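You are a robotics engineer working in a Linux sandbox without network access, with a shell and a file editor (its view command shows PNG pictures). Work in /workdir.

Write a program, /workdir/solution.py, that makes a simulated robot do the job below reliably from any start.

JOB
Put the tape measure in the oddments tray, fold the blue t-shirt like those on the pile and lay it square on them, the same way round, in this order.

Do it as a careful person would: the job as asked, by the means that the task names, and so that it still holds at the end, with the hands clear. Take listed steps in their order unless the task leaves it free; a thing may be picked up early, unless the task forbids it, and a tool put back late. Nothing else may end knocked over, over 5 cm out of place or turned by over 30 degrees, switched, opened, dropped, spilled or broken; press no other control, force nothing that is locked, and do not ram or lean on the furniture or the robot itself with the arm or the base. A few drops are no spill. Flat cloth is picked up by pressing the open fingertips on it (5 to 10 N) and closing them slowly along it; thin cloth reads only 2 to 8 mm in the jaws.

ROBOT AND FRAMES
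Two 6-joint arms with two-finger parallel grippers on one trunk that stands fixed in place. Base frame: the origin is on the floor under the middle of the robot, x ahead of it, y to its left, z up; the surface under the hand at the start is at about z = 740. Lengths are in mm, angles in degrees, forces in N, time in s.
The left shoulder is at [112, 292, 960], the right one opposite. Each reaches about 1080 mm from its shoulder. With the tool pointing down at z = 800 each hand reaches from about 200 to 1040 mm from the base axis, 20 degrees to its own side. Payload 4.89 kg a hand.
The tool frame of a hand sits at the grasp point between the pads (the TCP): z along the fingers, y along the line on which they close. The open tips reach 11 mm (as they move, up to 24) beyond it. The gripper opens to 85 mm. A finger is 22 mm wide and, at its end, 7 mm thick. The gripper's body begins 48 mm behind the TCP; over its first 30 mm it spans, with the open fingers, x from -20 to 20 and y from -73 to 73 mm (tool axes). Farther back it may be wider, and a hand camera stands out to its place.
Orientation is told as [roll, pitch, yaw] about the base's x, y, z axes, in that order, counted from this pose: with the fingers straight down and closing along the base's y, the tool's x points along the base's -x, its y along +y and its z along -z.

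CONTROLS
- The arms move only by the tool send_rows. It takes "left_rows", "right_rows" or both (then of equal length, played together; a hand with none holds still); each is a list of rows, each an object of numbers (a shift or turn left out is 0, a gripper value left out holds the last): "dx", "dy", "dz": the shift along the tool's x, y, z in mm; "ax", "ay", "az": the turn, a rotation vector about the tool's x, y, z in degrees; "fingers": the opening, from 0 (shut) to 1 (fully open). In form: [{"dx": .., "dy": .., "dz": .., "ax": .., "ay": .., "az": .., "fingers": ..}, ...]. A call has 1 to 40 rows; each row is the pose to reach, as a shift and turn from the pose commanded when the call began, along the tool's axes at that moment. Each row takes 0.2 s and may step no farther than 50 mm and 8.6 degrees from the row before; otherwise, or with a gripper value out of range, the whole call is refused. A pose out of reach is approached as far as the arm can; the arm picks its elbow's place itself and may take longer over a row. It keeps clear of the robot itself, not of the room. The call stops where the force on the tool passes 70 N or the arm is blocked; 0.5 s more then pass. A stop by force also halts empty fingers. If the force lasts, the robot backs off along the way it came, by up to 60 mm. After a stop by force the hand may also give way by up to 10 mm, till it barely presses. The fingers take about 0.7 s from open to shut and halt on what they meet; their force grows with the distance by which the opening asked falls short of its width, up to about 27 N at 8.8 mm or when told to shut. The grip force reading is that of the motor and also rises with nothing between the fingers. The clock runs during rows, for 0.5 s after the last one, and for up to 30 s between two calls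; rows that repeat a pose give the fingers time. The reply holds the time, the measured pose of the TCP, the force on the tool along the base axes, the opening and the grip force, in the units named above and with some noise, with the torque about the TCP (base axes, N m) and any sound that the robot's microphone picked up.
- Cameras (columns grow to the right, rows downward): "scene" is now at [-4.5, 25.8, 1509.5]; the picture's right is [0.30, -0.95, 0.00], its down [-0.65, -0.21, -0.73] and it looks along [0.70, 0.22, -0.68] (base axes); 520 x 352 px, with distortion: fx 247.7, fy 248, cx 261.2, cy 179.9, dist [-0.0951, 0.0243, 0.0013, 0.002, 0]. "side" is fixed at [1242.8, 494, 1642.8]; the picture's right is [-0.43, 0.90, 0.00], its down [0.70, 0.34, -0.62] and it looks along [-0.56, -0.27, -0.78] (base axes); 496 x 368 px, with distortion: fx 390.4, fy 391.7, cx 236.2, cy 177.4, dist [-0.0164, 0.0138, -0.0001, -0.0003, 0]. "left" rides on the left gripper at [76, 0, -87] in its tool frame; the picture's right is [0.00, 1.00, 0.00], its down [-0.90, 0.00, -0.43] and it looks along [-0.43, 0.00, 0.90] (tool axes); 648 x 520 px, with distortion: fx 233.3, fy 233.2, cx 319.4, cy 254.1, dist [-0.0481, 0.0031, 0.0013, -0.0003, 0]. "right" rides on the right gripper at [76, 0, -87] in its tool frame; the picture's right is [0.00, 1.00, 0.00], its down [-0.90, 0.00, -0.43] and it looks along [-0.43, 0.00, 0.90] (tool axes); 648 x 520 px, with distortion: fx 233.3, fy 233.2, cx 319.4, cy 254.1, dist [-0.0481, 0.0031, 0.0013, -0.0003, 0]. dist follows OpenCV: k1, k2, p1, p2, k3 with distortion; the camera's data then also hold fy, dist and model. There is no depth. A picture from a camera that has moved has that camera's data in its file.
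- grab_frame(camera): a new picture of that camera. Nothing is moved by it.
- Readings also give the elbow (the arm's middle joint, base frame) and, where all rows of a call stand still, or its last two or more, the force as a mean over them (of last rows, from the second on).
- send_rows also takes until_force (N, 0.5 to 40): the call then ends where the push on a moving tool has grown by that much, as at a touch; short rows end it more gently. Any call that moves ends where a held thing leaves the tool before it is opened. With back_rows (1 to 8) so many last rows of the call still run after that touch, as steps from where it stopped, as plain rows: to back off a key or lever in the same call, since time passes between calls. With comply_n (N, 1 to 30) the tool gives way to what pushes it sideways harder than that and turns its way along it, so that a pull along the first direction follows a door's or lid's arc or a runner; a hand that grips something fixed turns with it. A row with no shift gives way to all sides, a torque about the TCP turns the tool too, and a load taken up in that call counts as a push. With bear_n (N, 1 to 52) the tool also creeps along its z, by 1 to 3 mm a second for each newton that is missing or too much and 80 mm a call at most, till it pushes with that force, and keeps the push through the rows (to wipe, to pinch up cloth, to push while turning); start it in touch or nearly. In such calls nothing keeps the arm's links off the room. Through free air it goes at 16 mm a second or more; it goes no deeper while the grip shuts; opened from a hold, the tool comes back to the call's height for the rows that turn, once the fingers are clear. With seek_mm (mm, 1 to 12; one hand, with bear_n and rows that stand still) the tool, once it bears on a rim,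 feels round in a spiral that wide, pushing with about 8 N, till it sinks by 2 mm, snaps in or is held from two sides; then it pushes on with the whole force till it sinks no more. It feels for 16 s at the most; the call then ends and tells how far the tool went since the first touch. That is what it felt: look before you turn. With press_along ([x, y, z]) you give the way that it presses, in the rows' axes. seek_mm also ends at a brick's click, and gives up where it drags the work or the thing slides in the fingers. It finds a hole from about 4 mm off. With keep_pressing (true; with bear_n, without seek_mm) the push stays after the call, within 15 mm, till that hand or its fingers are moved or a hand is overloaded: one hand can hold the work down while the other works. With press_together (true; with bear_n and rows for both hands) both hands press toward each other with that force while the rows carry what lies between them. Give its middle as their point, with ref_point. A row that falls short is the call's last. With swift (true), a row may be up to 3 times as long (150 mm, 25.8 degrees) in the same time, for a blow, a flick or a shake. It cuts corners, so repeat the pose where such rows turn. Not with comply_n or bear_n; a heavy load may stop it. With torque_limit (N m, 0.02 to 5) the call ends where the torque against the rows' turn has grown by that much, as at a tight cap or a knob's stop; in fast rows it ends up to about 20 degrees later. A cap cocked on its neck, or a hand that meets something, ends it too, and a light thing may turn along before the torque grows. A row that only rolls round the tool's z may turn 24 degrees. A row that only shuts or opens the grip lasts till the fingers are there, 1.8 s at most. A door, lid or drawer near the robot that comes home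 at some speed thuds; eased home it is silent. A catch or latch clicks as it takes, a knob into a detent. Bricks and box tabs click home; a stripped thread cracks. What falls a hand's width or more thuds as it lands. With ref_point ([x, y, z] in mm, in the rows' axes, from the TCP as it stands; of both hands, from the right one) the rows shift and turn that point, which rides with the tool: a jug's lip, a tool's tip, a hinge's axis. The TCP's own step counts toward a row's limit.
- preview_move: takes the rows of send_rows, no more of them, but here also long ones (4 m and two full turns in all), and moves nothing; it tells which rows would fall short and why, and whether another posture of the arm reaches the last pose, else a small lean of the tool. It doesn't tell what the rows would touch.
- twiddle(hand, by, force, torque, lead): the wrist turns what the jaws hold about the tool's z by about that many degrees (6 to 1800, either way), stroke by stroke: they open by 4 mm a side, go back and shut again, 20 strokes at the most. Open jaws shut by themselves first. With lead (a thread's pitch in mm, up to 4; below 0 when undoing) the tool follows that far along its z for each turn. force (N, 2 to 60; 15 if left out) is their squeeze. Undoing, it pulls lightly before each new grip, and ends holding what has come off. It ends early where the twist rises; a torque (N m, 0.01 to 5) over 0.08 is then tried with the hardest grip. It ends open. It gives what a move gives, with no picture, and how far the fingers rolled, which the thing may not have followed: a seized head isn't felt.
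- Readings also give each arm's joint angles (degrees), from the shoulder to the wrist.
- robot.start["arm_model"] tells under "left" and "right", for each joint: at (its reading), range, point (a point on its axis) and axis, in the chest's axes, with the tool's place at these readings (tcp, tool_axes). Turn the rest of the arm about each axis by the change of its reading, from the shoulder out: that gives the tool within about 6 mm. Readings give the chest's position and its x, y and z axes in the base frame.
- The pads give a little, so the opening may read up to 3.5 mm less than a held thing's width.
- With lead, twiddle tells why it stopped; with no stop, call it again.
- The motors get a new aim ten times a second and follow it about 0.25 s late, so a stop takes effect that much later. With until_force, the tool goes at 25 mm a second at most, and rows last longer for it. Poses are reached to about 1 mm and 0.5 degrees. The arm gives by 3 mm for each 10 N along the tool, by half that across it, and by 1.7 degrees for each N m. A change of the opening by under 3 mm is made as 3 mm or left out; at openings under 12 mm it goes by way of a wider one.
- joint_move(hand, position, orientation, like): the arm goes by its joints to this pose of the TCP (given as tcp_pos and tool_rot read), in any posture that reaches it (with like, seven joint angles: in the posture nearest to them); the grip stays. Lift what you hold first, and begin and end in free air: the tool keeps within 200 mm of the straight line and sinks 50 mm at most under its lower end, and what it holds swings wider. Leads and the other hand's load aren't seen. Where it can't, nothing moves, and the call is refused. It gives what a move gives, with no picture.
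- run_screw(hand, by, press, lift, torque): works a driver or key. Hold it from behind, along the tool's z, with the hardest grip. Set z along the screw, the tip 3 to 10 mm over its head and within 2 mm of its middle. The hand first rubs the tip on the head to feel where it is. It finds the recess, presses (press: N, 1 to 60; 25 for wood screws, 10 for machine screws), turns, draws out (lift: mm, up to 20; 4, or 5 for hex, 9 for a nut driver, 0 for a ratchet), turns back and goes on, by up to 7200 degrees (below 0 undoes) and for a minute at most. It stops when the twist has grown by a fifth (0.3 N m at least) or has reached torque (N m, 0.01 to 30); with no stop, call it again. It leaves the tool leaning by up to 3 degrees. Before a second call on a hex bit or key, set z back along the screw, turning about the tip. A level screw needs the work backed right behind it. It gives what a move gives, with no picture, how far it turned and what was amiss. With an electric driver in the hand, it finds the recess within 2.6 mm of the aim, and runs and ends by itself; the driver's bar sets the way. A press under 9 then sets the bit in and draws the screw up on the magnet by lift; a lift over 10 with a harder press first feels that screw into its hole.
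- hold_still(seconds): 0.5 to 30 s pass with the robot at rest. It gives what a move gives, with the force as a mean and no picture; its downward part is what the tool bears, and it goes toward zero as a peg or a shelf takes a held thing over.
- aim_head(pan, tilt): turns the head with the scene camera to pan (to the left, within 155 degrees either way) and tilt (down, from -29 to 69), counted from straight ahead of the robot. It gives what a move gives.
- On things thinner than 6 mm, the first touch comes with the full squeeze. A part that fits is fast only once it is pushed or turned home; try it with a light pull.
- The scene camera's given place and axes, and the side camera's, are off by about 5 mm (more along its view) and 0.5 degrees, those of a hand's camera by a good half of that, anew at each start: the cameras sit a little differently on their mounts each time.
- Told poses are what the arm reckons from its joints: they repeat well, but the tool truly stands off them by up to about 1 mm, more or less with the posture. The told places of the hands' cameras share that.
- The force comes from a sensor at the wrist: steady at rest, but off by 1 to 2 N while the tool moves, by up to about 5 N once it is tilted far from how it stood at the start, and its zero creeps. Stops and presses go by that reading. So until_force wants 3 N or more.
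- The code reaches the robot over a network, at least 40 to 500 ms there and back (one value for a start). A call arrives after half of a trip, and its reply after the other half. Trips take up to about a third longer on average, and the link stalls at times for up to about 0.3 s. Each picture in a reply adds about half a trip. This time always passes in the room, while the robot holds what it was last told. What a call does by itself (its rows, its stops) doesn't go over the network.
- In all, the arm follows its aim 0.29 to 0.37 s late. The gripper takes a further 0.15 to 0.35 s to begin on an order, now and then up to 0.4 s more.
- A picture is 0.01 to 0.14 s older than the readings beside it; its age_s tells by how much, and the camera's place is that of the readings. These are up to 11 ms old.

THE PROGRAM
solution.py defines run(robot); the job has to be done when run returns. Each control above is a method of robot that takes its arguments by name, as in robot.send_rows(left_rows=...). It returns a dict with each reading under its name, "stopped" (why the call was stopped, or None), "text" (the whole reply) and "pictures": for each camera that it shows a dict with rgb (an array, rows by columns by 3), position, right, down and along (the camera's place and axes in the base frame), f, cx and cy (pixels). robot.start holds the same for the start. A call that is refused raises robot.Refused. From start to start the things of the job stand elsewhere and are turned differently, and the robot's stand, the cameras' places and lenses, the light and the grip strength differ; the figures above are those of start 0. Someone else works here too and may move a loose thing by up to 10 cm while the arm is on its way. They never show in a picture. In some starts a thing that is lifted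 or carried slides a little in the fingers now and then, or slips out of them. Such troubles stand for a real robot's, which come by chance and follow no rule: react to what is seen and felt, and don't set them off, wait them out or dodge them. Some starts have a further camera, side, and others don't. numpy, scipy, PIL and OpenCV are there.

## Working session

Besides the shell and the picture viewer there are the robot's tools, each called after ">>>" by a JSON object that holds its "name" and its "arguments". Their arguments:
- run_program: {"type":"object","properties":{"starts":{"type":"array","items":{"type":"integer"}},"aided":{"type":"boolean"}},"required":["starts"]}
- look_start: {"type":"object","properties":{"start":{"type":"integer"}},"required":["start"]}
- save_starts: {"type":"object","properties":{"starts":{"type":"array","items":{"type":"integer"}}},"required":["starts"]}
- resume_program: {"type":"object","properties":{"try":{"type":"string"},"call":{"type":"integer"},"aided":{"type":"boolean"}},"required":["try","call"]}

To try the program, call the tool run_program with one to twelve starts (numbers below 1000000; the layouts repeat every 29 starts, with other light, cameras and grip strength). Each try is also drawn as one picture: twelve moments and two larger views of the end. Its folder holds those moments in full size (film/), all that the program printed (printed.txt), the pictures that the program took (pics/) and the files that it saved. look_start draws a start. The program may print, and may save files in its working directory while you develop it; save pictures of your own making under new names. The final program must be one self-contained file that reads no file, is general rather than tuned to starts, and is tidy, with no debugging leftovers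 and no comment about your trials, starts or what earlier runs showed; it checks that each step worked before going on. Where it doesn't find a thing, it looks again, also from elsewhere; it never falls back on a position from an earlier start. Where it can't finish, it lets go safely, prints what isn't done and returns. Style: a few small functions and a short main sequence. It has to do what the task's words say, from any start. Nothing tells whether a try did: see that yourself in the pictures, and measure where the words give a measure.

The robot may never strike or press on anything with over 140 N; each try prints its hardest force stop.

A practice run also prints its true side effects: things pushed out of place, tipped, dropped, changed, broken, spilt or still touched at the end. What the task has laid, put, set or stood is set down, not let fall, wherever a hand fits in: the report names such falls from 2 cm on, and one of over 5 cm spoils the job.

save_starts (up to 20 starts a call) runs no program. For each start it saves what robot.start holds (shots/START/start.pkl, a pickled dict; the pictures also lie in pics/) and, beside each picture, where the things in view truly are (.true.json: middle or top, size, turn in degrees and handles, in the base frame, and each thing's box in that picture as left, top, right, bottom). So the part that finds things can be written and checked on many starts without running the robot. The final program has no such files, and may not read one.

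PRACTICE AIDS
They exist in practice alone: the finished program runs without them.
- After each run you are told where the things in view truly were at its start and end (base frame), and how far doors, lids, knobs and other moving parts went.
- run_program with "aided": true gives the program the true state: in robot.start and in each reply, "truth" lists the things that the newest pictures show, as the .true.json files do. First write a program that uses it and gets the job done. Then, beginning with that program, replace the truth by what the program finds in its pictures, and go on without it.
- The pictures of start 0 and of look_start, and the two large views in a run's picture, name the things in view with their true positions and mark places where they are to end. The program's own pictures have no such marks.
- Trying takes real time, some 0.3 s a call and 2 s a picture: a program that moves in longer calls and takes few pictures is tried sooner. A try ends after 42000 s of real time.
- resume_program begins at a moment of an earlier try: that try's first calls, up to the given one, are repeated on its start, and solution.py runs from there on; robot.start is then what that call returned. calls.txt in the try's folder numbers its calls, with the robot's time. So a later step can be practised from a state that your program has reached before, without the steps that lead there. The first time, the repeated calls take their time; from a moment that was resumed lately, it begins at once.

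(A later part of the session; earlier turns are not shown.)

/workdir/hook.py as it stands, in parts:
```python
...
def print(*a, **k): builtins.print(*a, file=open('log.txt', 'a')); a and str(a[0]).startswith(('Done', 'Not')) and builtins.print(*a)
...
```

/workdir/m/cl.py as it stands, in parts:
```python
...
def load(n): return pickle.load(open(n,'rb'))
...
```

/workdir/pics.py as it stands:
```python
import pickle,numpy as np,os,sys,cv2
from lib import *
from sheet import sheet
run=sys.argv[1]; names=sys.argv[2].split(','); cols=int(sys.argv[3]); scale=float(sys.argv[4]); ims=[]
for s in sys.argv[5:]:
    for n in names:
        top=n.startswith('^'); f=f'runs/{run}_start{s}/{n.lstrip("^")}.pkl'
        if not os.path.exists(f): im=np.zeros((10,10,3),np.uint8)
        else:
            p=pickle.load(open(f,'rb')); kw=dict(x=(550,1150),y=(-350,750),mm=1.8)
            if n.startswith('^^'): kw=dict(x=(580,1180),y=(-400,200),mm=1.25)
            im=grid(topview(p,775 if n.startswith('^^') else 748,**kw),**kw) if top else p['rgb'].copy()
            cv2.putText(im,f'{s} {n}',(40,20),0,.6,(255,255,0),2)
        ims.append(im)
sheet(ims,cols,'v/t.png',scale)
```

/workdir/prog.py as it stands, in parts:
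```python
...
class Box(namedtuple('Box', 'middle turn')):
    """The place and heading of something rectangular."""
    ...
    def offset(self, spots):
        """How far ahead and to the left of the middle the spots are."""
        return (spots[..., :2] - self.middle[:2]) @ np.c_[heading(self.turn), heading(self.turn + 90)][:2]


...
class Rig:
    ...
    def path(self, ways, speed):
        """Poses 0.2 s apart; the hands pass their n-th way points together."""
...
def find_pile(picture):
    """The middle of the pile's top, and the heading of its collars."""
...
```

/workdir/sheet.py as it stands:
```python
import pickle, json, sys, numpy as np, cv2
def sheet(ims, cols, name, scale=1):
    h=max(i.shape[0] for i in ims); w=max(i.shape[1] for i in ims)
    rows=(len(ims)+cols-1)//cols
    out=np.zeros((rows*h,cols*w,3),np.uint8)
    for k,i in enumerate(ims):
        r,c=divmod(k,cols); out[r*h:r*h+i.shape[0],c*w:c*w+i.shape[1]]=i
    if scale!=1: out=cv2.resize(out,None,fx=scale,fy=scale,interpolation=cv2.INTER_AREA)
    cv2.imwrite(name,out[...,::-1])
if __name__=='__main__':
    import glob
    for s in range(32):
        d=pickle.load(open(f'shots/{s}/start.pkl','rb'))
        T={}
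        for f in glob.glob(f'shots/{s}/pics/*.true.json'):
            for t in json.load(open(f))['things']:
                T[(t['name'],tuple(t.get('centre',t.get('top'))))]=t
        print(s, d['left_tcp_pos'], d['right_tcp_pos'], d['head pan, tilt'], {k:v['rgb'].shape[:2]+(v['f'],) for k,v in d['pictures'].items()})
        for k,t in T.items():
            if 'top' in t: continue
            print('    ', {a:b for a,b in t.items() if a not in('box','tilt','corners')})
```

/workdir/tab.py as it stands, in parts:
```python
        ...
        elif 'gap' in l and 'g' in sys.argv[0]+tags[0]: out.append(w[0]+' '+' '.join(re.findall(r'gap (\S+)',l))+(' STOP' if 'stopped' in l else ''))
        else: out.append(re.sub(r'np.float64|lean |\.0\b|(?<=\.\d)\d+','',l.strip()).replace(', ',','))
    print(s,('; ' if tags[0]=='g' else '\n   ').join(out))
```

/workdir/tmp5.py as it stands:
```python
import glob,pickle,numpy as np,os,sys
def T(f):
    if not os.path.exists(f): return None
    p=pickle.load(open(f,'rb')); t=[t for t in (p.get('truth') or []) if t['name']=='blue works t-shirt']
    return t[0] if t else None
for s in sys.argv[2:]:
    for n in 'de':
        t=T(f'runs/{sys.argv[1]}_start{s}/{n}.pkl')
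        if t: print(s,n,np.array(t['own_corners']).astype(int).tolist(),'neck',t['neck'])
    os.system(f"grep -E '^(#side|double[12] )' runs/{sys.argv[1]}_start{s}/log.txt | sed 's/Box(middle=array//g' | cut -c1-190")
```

View /workdir/v/t.png

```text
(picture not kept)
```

View /workdir/v/w.png

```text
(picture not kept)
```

```bash
cd /workdir; python3 tmp5.py 013 87 114 96 101 106 107 109 103 97 92 95 | grep -v ' d ' | grep -v '^double1' | sed 's/np.float64//g' | cut -c1-200; grep -E '^pat' runs/013_start92/log.txt | cut -c1-170; python3 pics.py 013 ^^side_grips1_right,^^side_grips1_left 6 0.68 96 114 101 97 103 109
```

```text
double2 t=100.5  l [623, 121, 760] lean 25 F[0, 0, 0] gap 3.6@37.2 | r [624, -284, 761] lean 25 F[-1, 1, 0] gap 3.3@36.4
#side_grips  near=610.0 far=940.0 mark=([754.3, -85.8, 782. ]), turn=2.2025983333587646) shoulder=918.9543878680926 hem=931.0456121319074 first=[630.   59.2 742. ] second=[916.   52.6 742. ]
double2 t=120.7  l [671, 128, 759] lean 25 F[1, 2, 0] gap 3.2@26.5 | r [670, -280, 761] lean 25 F[0, -1, 1] gap 3.2@26.5
#side_grips  near=666.0 far=988.0 mark=([796.7, -82.7, 782. ]), turn=7.96960973739624) shoulder=950.0055485800032 hem=988.0 first=[686.   62.3 742. ] second=[955.  67. 742.]
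double2 t=120.7  l [672, 89, 760] lean 25 F[1, 1, 0] gap 4.4@5.4 | r [670, -314, 761] lean 25 F[1, 0, 1] gap 3.2@39.4
#side_grips  near=662.0 far=988.0 mark=([ 801.7, -108. ,  782. ]), turn=-2.0825653076171875) shoulder=974.7610287887411 hem=979.2389712112589 first=[682.  37. 742.] second=[964.2  21.9 742. 
#side_grips  near=662.0 far=976.0 mark=([804., -90., 782.]), turn=0.0) shoulder=973.0 hem=976.0 first=[682.  55. 742.] second=[941.  44. 742.]
double2 t=87.3  l [615, 222, 761] lean 25 F[0, 0, 0] gap 3.1@32.1 | r [615, -183, 761] lean 25 F[1, -3, 0] gap 3.1@31.8
#side_grips  near=594.0 far=922.0 mark=([743.2,  24. , 782. ]), turn=-1.2188644409179688) shoulder=914.6369035586958 hem=903.3630964413042 first=[614. 169. 742.] second=[888.4 155.5 742. ]
double2 t=99.6  l [615, 203, 762] lean 25 F[0, 0, -1] gap 4.4@3.9 | r [616, -203, 802] lean 25 F[1, 0, -1] gap 4.1@4.9
#side_grips  near=602.0 far=934.0 mark=([750.,   1., 782.]), turn=0.0) shoulder=919.0 hem=915.0 first=[622. 146. 742.] second=[900. 135. 742.]
double2 t=122.4  l [666, 128, 762] lean 25 F[1, -1, 0] gap 3.2@37.1 | r [667, -274, 760] lean 25 F[2, 0, 0] gap 3.2@36.8
#side_grips  near=648.0 far=972.0 mark=([799.9, -76.1, 782. ]), turn=3.122130870819092) shoulder=962.757869912181 hem=963.242130087819 first=[668.   68.9 742. ] second=[948.2  64.  742. ]
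double2 t=98.2  l [666, 112, 761] lean 25 F[0, 0, 0] gap 4.3@6.6 | r [667, -293, 760] lean 25 F[1, 1, 0] gap 3.1@39.5
#side_grips  near=654.0 far=972.0 mark=([804.4, -88.8, 782. ]), turn=5.19442892074585) shoulder=963.1897588925301 hem=972.0 first=[674.   56.2 742. ] second=[957.   55.5 742. ]
double2 t=110.9  l [673, 91, 760] lean 25 F[1, -1, 0] gap 3.1@25.8 | r [673, -312, 761] lean 25 F[0, -1, 0] gap 4.4@6.2
#side_grips  near=666.0 far=986.0 mark=([ 805.7, -102.7,  782. ]), turn=4.236394882202148) shoulder=966.3625399478632 hem=986.0 first=[686.   42.3 742. ] second=[971.   39.7 742. ]
double2 t=104.0  l [667, 101, 760] lean 25 F[1, 2, 1] gap 3.6@20.8 | r [666, -305, 761] lean 25 F[1, 0, 1] gap 4.3@4.4
#side_grips  near=654.0 far=982.0 mark=([809., -92., 782.]), turn=-3.12213134765625) shoulder=984.139408860279 hem=953.860591139721 first=[674.  53. 742.] second=[938.9  35.8 742. ]
double2 t=80.8  l [621, 116, 761] lean 25 F[-1, 0, 1] gap 3.6@26.4 | r [621, -286, 800] lean 25 F[1, 0, 0] gap 6.5@21.3
#side_grips  near=610.0 far=926.0 mark=([752., -83., 782.]), turn=0.0) shoulder=921.0 hem=926.0 first=[630.  62. 742.] second=[911.  51. 742.]
double2 t=97.4  l [620, 149, 762] lean 25 F[1, -1, -1] gap 5.7@3.0 | r [621, -255, 759] lean 25 F[1, 0, -1] gap 3.2@31.0
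#side_grips  near=608.0 far=932.0 mark=([753., -49., 782.]), turn=0.0) shoulder=922.0 hem=924.0 first=[628.  96. 742.] second=[909.  85. 742.]
87 e [[922, 161, 742], [900, -305, 794], [843, -335, 772], [825, 164, 741]] neck [950.0, -73.0, 781.0]
114 e [[993, 134, 742], [949, -327, 754], [893, -367, 742], [854, 169, 741]] neck [992.0, -62.0, 788.0]
96 e [[919, 87, 741], [959, -336, 742], [885, -362, 741], [887, 147, 748]] neck [983.0, -114.0, 788.0]
101 e [[895, 263, 751], [915, -204, 767], [817, -217, 741], [840, 272, 745]] neck [939.0, 9.0, 781.0]
106 e [[907, 250, 742], [905, -216, 786], [823, -236, 741], [824, 267, 741]] neck [946.0, -2.0, 782.0]
107 e [[958, 160, 742], [956, -304, 787], [865, -334, 744], [883, 183, 743]] neck [990.0, -62.0, 781.0]
109 e [[925, 129, 746], [954, -328, 774], [875, -358, 741], [846, 116, 741]] neck [992.0, -76.0, 781.0]
103 e [[981, 113, 742], [960, -337, 754], [888, -349, 747], [877, 137, 741]] neck [999.0, -92.0, 781.0]
97 e [[936, 145, 744], [907, -305, 781], [882, -347, 741], [887, 145, 741]] neck [991.0, -106.0, 781.0]
92 e [[926, 146, 742], [918, -315, 745], [829, -331, 742], [836, 172, 741]] neck [944.0, -85.0, 783.0]
95 e [[919, 194, 743], [903, -270, 765], [841, -302, 741], [838, 187, 744]] neck [945.0, -50.0, 781.0]
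pat1 t=126.3  l [926, -49, 854] lean 19 F[-1, 0, 1] gap 33.5@0.1 | r [926, -265, 853] lean 10 F[0, 0, 0] gap 34.1@0.0
pat2 t=128.2  l [926, -48, 790] lean 18 F[-1, -1, 6] gap 34.1@0.8 | r [926, -263, 789] lean 10 F[-1, 0, 3] gap 34.1@0.5
pat3 t=129.7  l [927, -48, 851] lean 18 F[-1, 0, 0] gap 33.5@0.1 | r [926, -264, 853] lean 10 F[0, 0, -1] gap 34.1@0.1
pat4 t=131.3  l [846, -49, 854] lean 11 F[-1, 0, 0] gap 33.5@0.0 | r [846, -264, 854] lean 10 F[0, 0, 0] gap 34.1@0.1
pat5 t=133.2  l [846, -47, 788] lean 10 F[-1, 1, 5] gap 34.1@0.7 | r [846, -264, 788] lean 10 F[0, 0, 3] gap 34.1@0.1
pat6 t=134.7  l [846, -48, 853] lean 10 F[-1, 0, 0] gap 33.5@0.1 | r [846, -264, 852] lean 10 F[0, 0, 0] gap 34.1@0.1
pat7 t=136.2  l [766, -48, 854] lean 10 F[-1, 0, 0] gap 33.5@0.0 | r [767, -264, 854] lean 10 F[0, 0, 0] gap 34.1@0.1
pat8 t=138.1  l [766, -48, 789] lean 10 F[-1, 0, 4] gap 34.1@0.0 | r [765, -263, 789] lean 10 F[0, 0, 3] gap 34.1@0.6
pat9 t=139.7  l [766, -48, 852] lean 10 F[-1, 0, 0] gap 33.5@0.1 | r [766, -264, 852] lean 10 F[0, 0, 0] gap 34.1@0.0
pat10 t=141.2  l [686, -47, 854] lean 10 F[-1, 0, 1] gap 33.5@0.2 | r [686, -264, 854] lean 10 F[0, 0, 0] gap 34.1@0.1
pat11 t=143.1  l [686, -48, 789] lean 10 F[-1, 0, 4] gap 34.1@0.2 | r [686, -264, 790] lean 10 F[0, 0, 6] gap 34.3@1.1
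pat12 t=144.6  l [686, -48, 852] lean 10 F[-1, 0, 0] gap 33.5@0.2 | r [686, -264, 851] lean 10 F[0, 0, 0] gap 34.1@0.0
```

View /workdir/v/t.png

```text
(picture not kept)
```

```bash
cd /workdir; cat > tmp7.py <<'E'
import glob,pickle,numpy as np,prog,re,os
from prog import Box
np.set_printoptions(precision=1,suppress=True,linewidth=200)
E=[]
for d in sorted(glob.glob('runs/01[23]_start*')):
    f=d+'/inspect1_right.pkl'
    if not os.path.exists(f): continue
    T=pickle.load(open(f,'rb'))['truth']; piles=sorted([t for t in T if t['name'].startswith('folded')],key=lambda t:-t['centre'][2]); sh=[t for t in T if t['name']=='blue works t-shirt'][0]
    if not piles: continue
    true=Box(np.array(piles[0]['centre']),piles[0]['yaw']+90)
    S=sorted(glob.glob(d+'/survey*_right.pkl')); est=[prog.find_pile(pickle.load(open(s,'rb'))) for s in S]; b=est[-1]
    C=sorted(sh['corners'],key=lambda P:np.arctan2(*b.offset(np.array(P))[::-1]))
    e=np.r_[true.offset(b.middle),b.turn-true.turn]; E.append(e)
    print(d[5:],'turn %3d'%true.turn,'err',e,'first',np.r_[true.offset(est[0].middle),est[0].turn-true.turn] if est[0] else None,'lower',true.offset(np.array(piles[-1]['centre'])),piles[-1]['yaw']-piles[0]['yaw'],'|',' | '.join('%4d,%4d'%tuple(b.offset(np.array(P))) for P in C),'neck %4d,%4d'%tuple(b.offset(np.array(sh['neck']))))
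print(np.mean(E,0),np.std(E,0))
E
python3 tmp7.py
```

```text
012_start58 turn  18 err [-3.6 -4.  -0.6] first [-3.8 -5.3  0. ] lower [ 1.6 -7.9] -3.0 | -162,-129 |  156,-143 |  138, 143 | -178, 135 neck  168,  14
012_start60 turn   4 err [-3.3 -1.8 -0.2] first [-3.6 -2.1  0.1] lower [ 4.7 -4.3] -3.0 | -161,-111 |  163,-115 |  161, 150 | -167, 147 neck  172,  14
012_start64 turn   0 err [-5. -2.  0.] first [-4. -2.  0.] lower [ 6. -8.] -2.0 | -156,-125 |  161,-137 |  144, 143 | -175, 147 neck  171,  18
012_start67 turn  -6 err [ 2.4 -0.1  0.3] first [ 2.4 -0.3  0.3] lower [  5.4 -13.5] -2.0 | -156,-127 |  149,-122 |  136, 161 | -180, 144 neck  148,  16
012_start70 turn   1 err [ 6.  -1.1 -1. ] first [ 6.  -1.1 -1. ] lower [ 6.9 -8.1] -3.0 | -183,-120 |  140,-133 |  148, 143 | -171, 149 neck  154,   1
012_start74 turn   6 err [-6.4 -5.7  0.3] first [-6.3 -5.7  0.3] lower [ 4.8 -2.5] -2.0 | -232,-131 |  141,-126 |  144, 121 | -184, 147 neck  155,  11
012_start76 turn  -9 err [-4.4 -7.9  0.3] first [-4.1 -7.3  0. ] lower [  4.7 -10.4] -2.0 | -150,-152 |  164,-138 |  152, 150 | -173, 138 neck  169,  14
012_start80 turn  12 err [-2.2 -0.7  0.7] first [-2.6 -1.   0.8] lower [ 4.5 -3. ] -2.0 | -182,-120 |  149,-128 |  133, 144 | -179, 146 neck  159,   8
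012_start85 turn  17 err [ 5.  -6.8  1.4] first [ 5.3 -6.8  1.4] lower [ 2.1 -6.9] -3.0 | -141,-114 |  156,-138 |  149, 170 | -176, 146 neck  176,  12
013_start101 turn  -7 err [-4.5 -1.7  0.7] first [-4.5 -1.8  0.7] lower [  5.6 -12.4] -2.0 | -157,-117 |  132,-127 |  148, 154 | -167, 152 neck  156, -11
013_start103 turn   6 err [-2.9 -1.3  0.3] first [-3.  -1.1  0.3] lower [ 4.8 -2.5] -2.0 | -177,-110 |  143,-134 |  145, 150 | -181, 149 neck  153,  12
013_start106 turn  -3 err [-5.4 -4.4 -0.4] first [-4.  -3.9 -0.6] lower [  5.7 -12.7] -3.0 | -151,-111 |  139,-141 |  147, 146 | -171, 151 neck  165,   0
013_start107 turn  13 err [-0.5 -7.6 -0.2] first [-0.7 -7.4 -0.3] lower [ 4.4 -3.1] -3.0 | -163,-116 |  153,-126 |  145, 143 | -175, 145 neck  171,  18
013_start109 turn  12 err [ 6.8 -5.4  0.1] first [ 6.4 -5.7  0.2] lower [ 4.5 -3. ] -2.0 | -175,-106 |  159,-132 |  140, 143 | -170, 143 neck  169,  16
013_start114 turn  19 err [-5.1 -5.  -0.6] first [-5.1 -4.7 -0.6] lower [ 1.2 -8.9] -3.0 | -191,-120 |  134,-139 |  146, 150 | -187, 149 neck  153,  16
013_start87 turn  18 err [ 3.7 -7.  -0.3] first [ 3.  -8.9  0.2] lower [ 1.6 -7.9] -3.0 | -168,-146 |  138,-154 |  151, 141 | -175, 139 neck  166,  24
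013_start92 turn   0 err [-2. -3.  0.] first [-1. -3.  0.] lower [ 6. -9.] -2.0 | -171,-121 |  156,-132 |  146, 145 | -172, 148 neck  163,   0
013_start95 turn  -2 err [ 0.1 -3.8  0.3] first [-0.2 -4.4  0.6] lower [  6.4 -10.8] -2.0 | -143,-137 |  132,-145 |  143, 157 | -178, 147 neck  160,  17
013_start96 turn  -6 err [-9.3 -2.7  0.8] first [-8.6 -1.8  0.3] lower [  5.4 -13.5] -2.0 | -159,-108 |  136,-122 |  132, 139 | -186, 154 neck  144,  -1
013_start97 turn  -3 err [-0.1  0.7  0.6] first [0.4 1.1 0.4] lower [  4.6 -11.8] -3.0 | -176,-109 |  155,-120 |  157, 145 | -162, 160 neck  167,   0
[-1.5 -3.6  0.1] [4.3 2.5 0.6]
```

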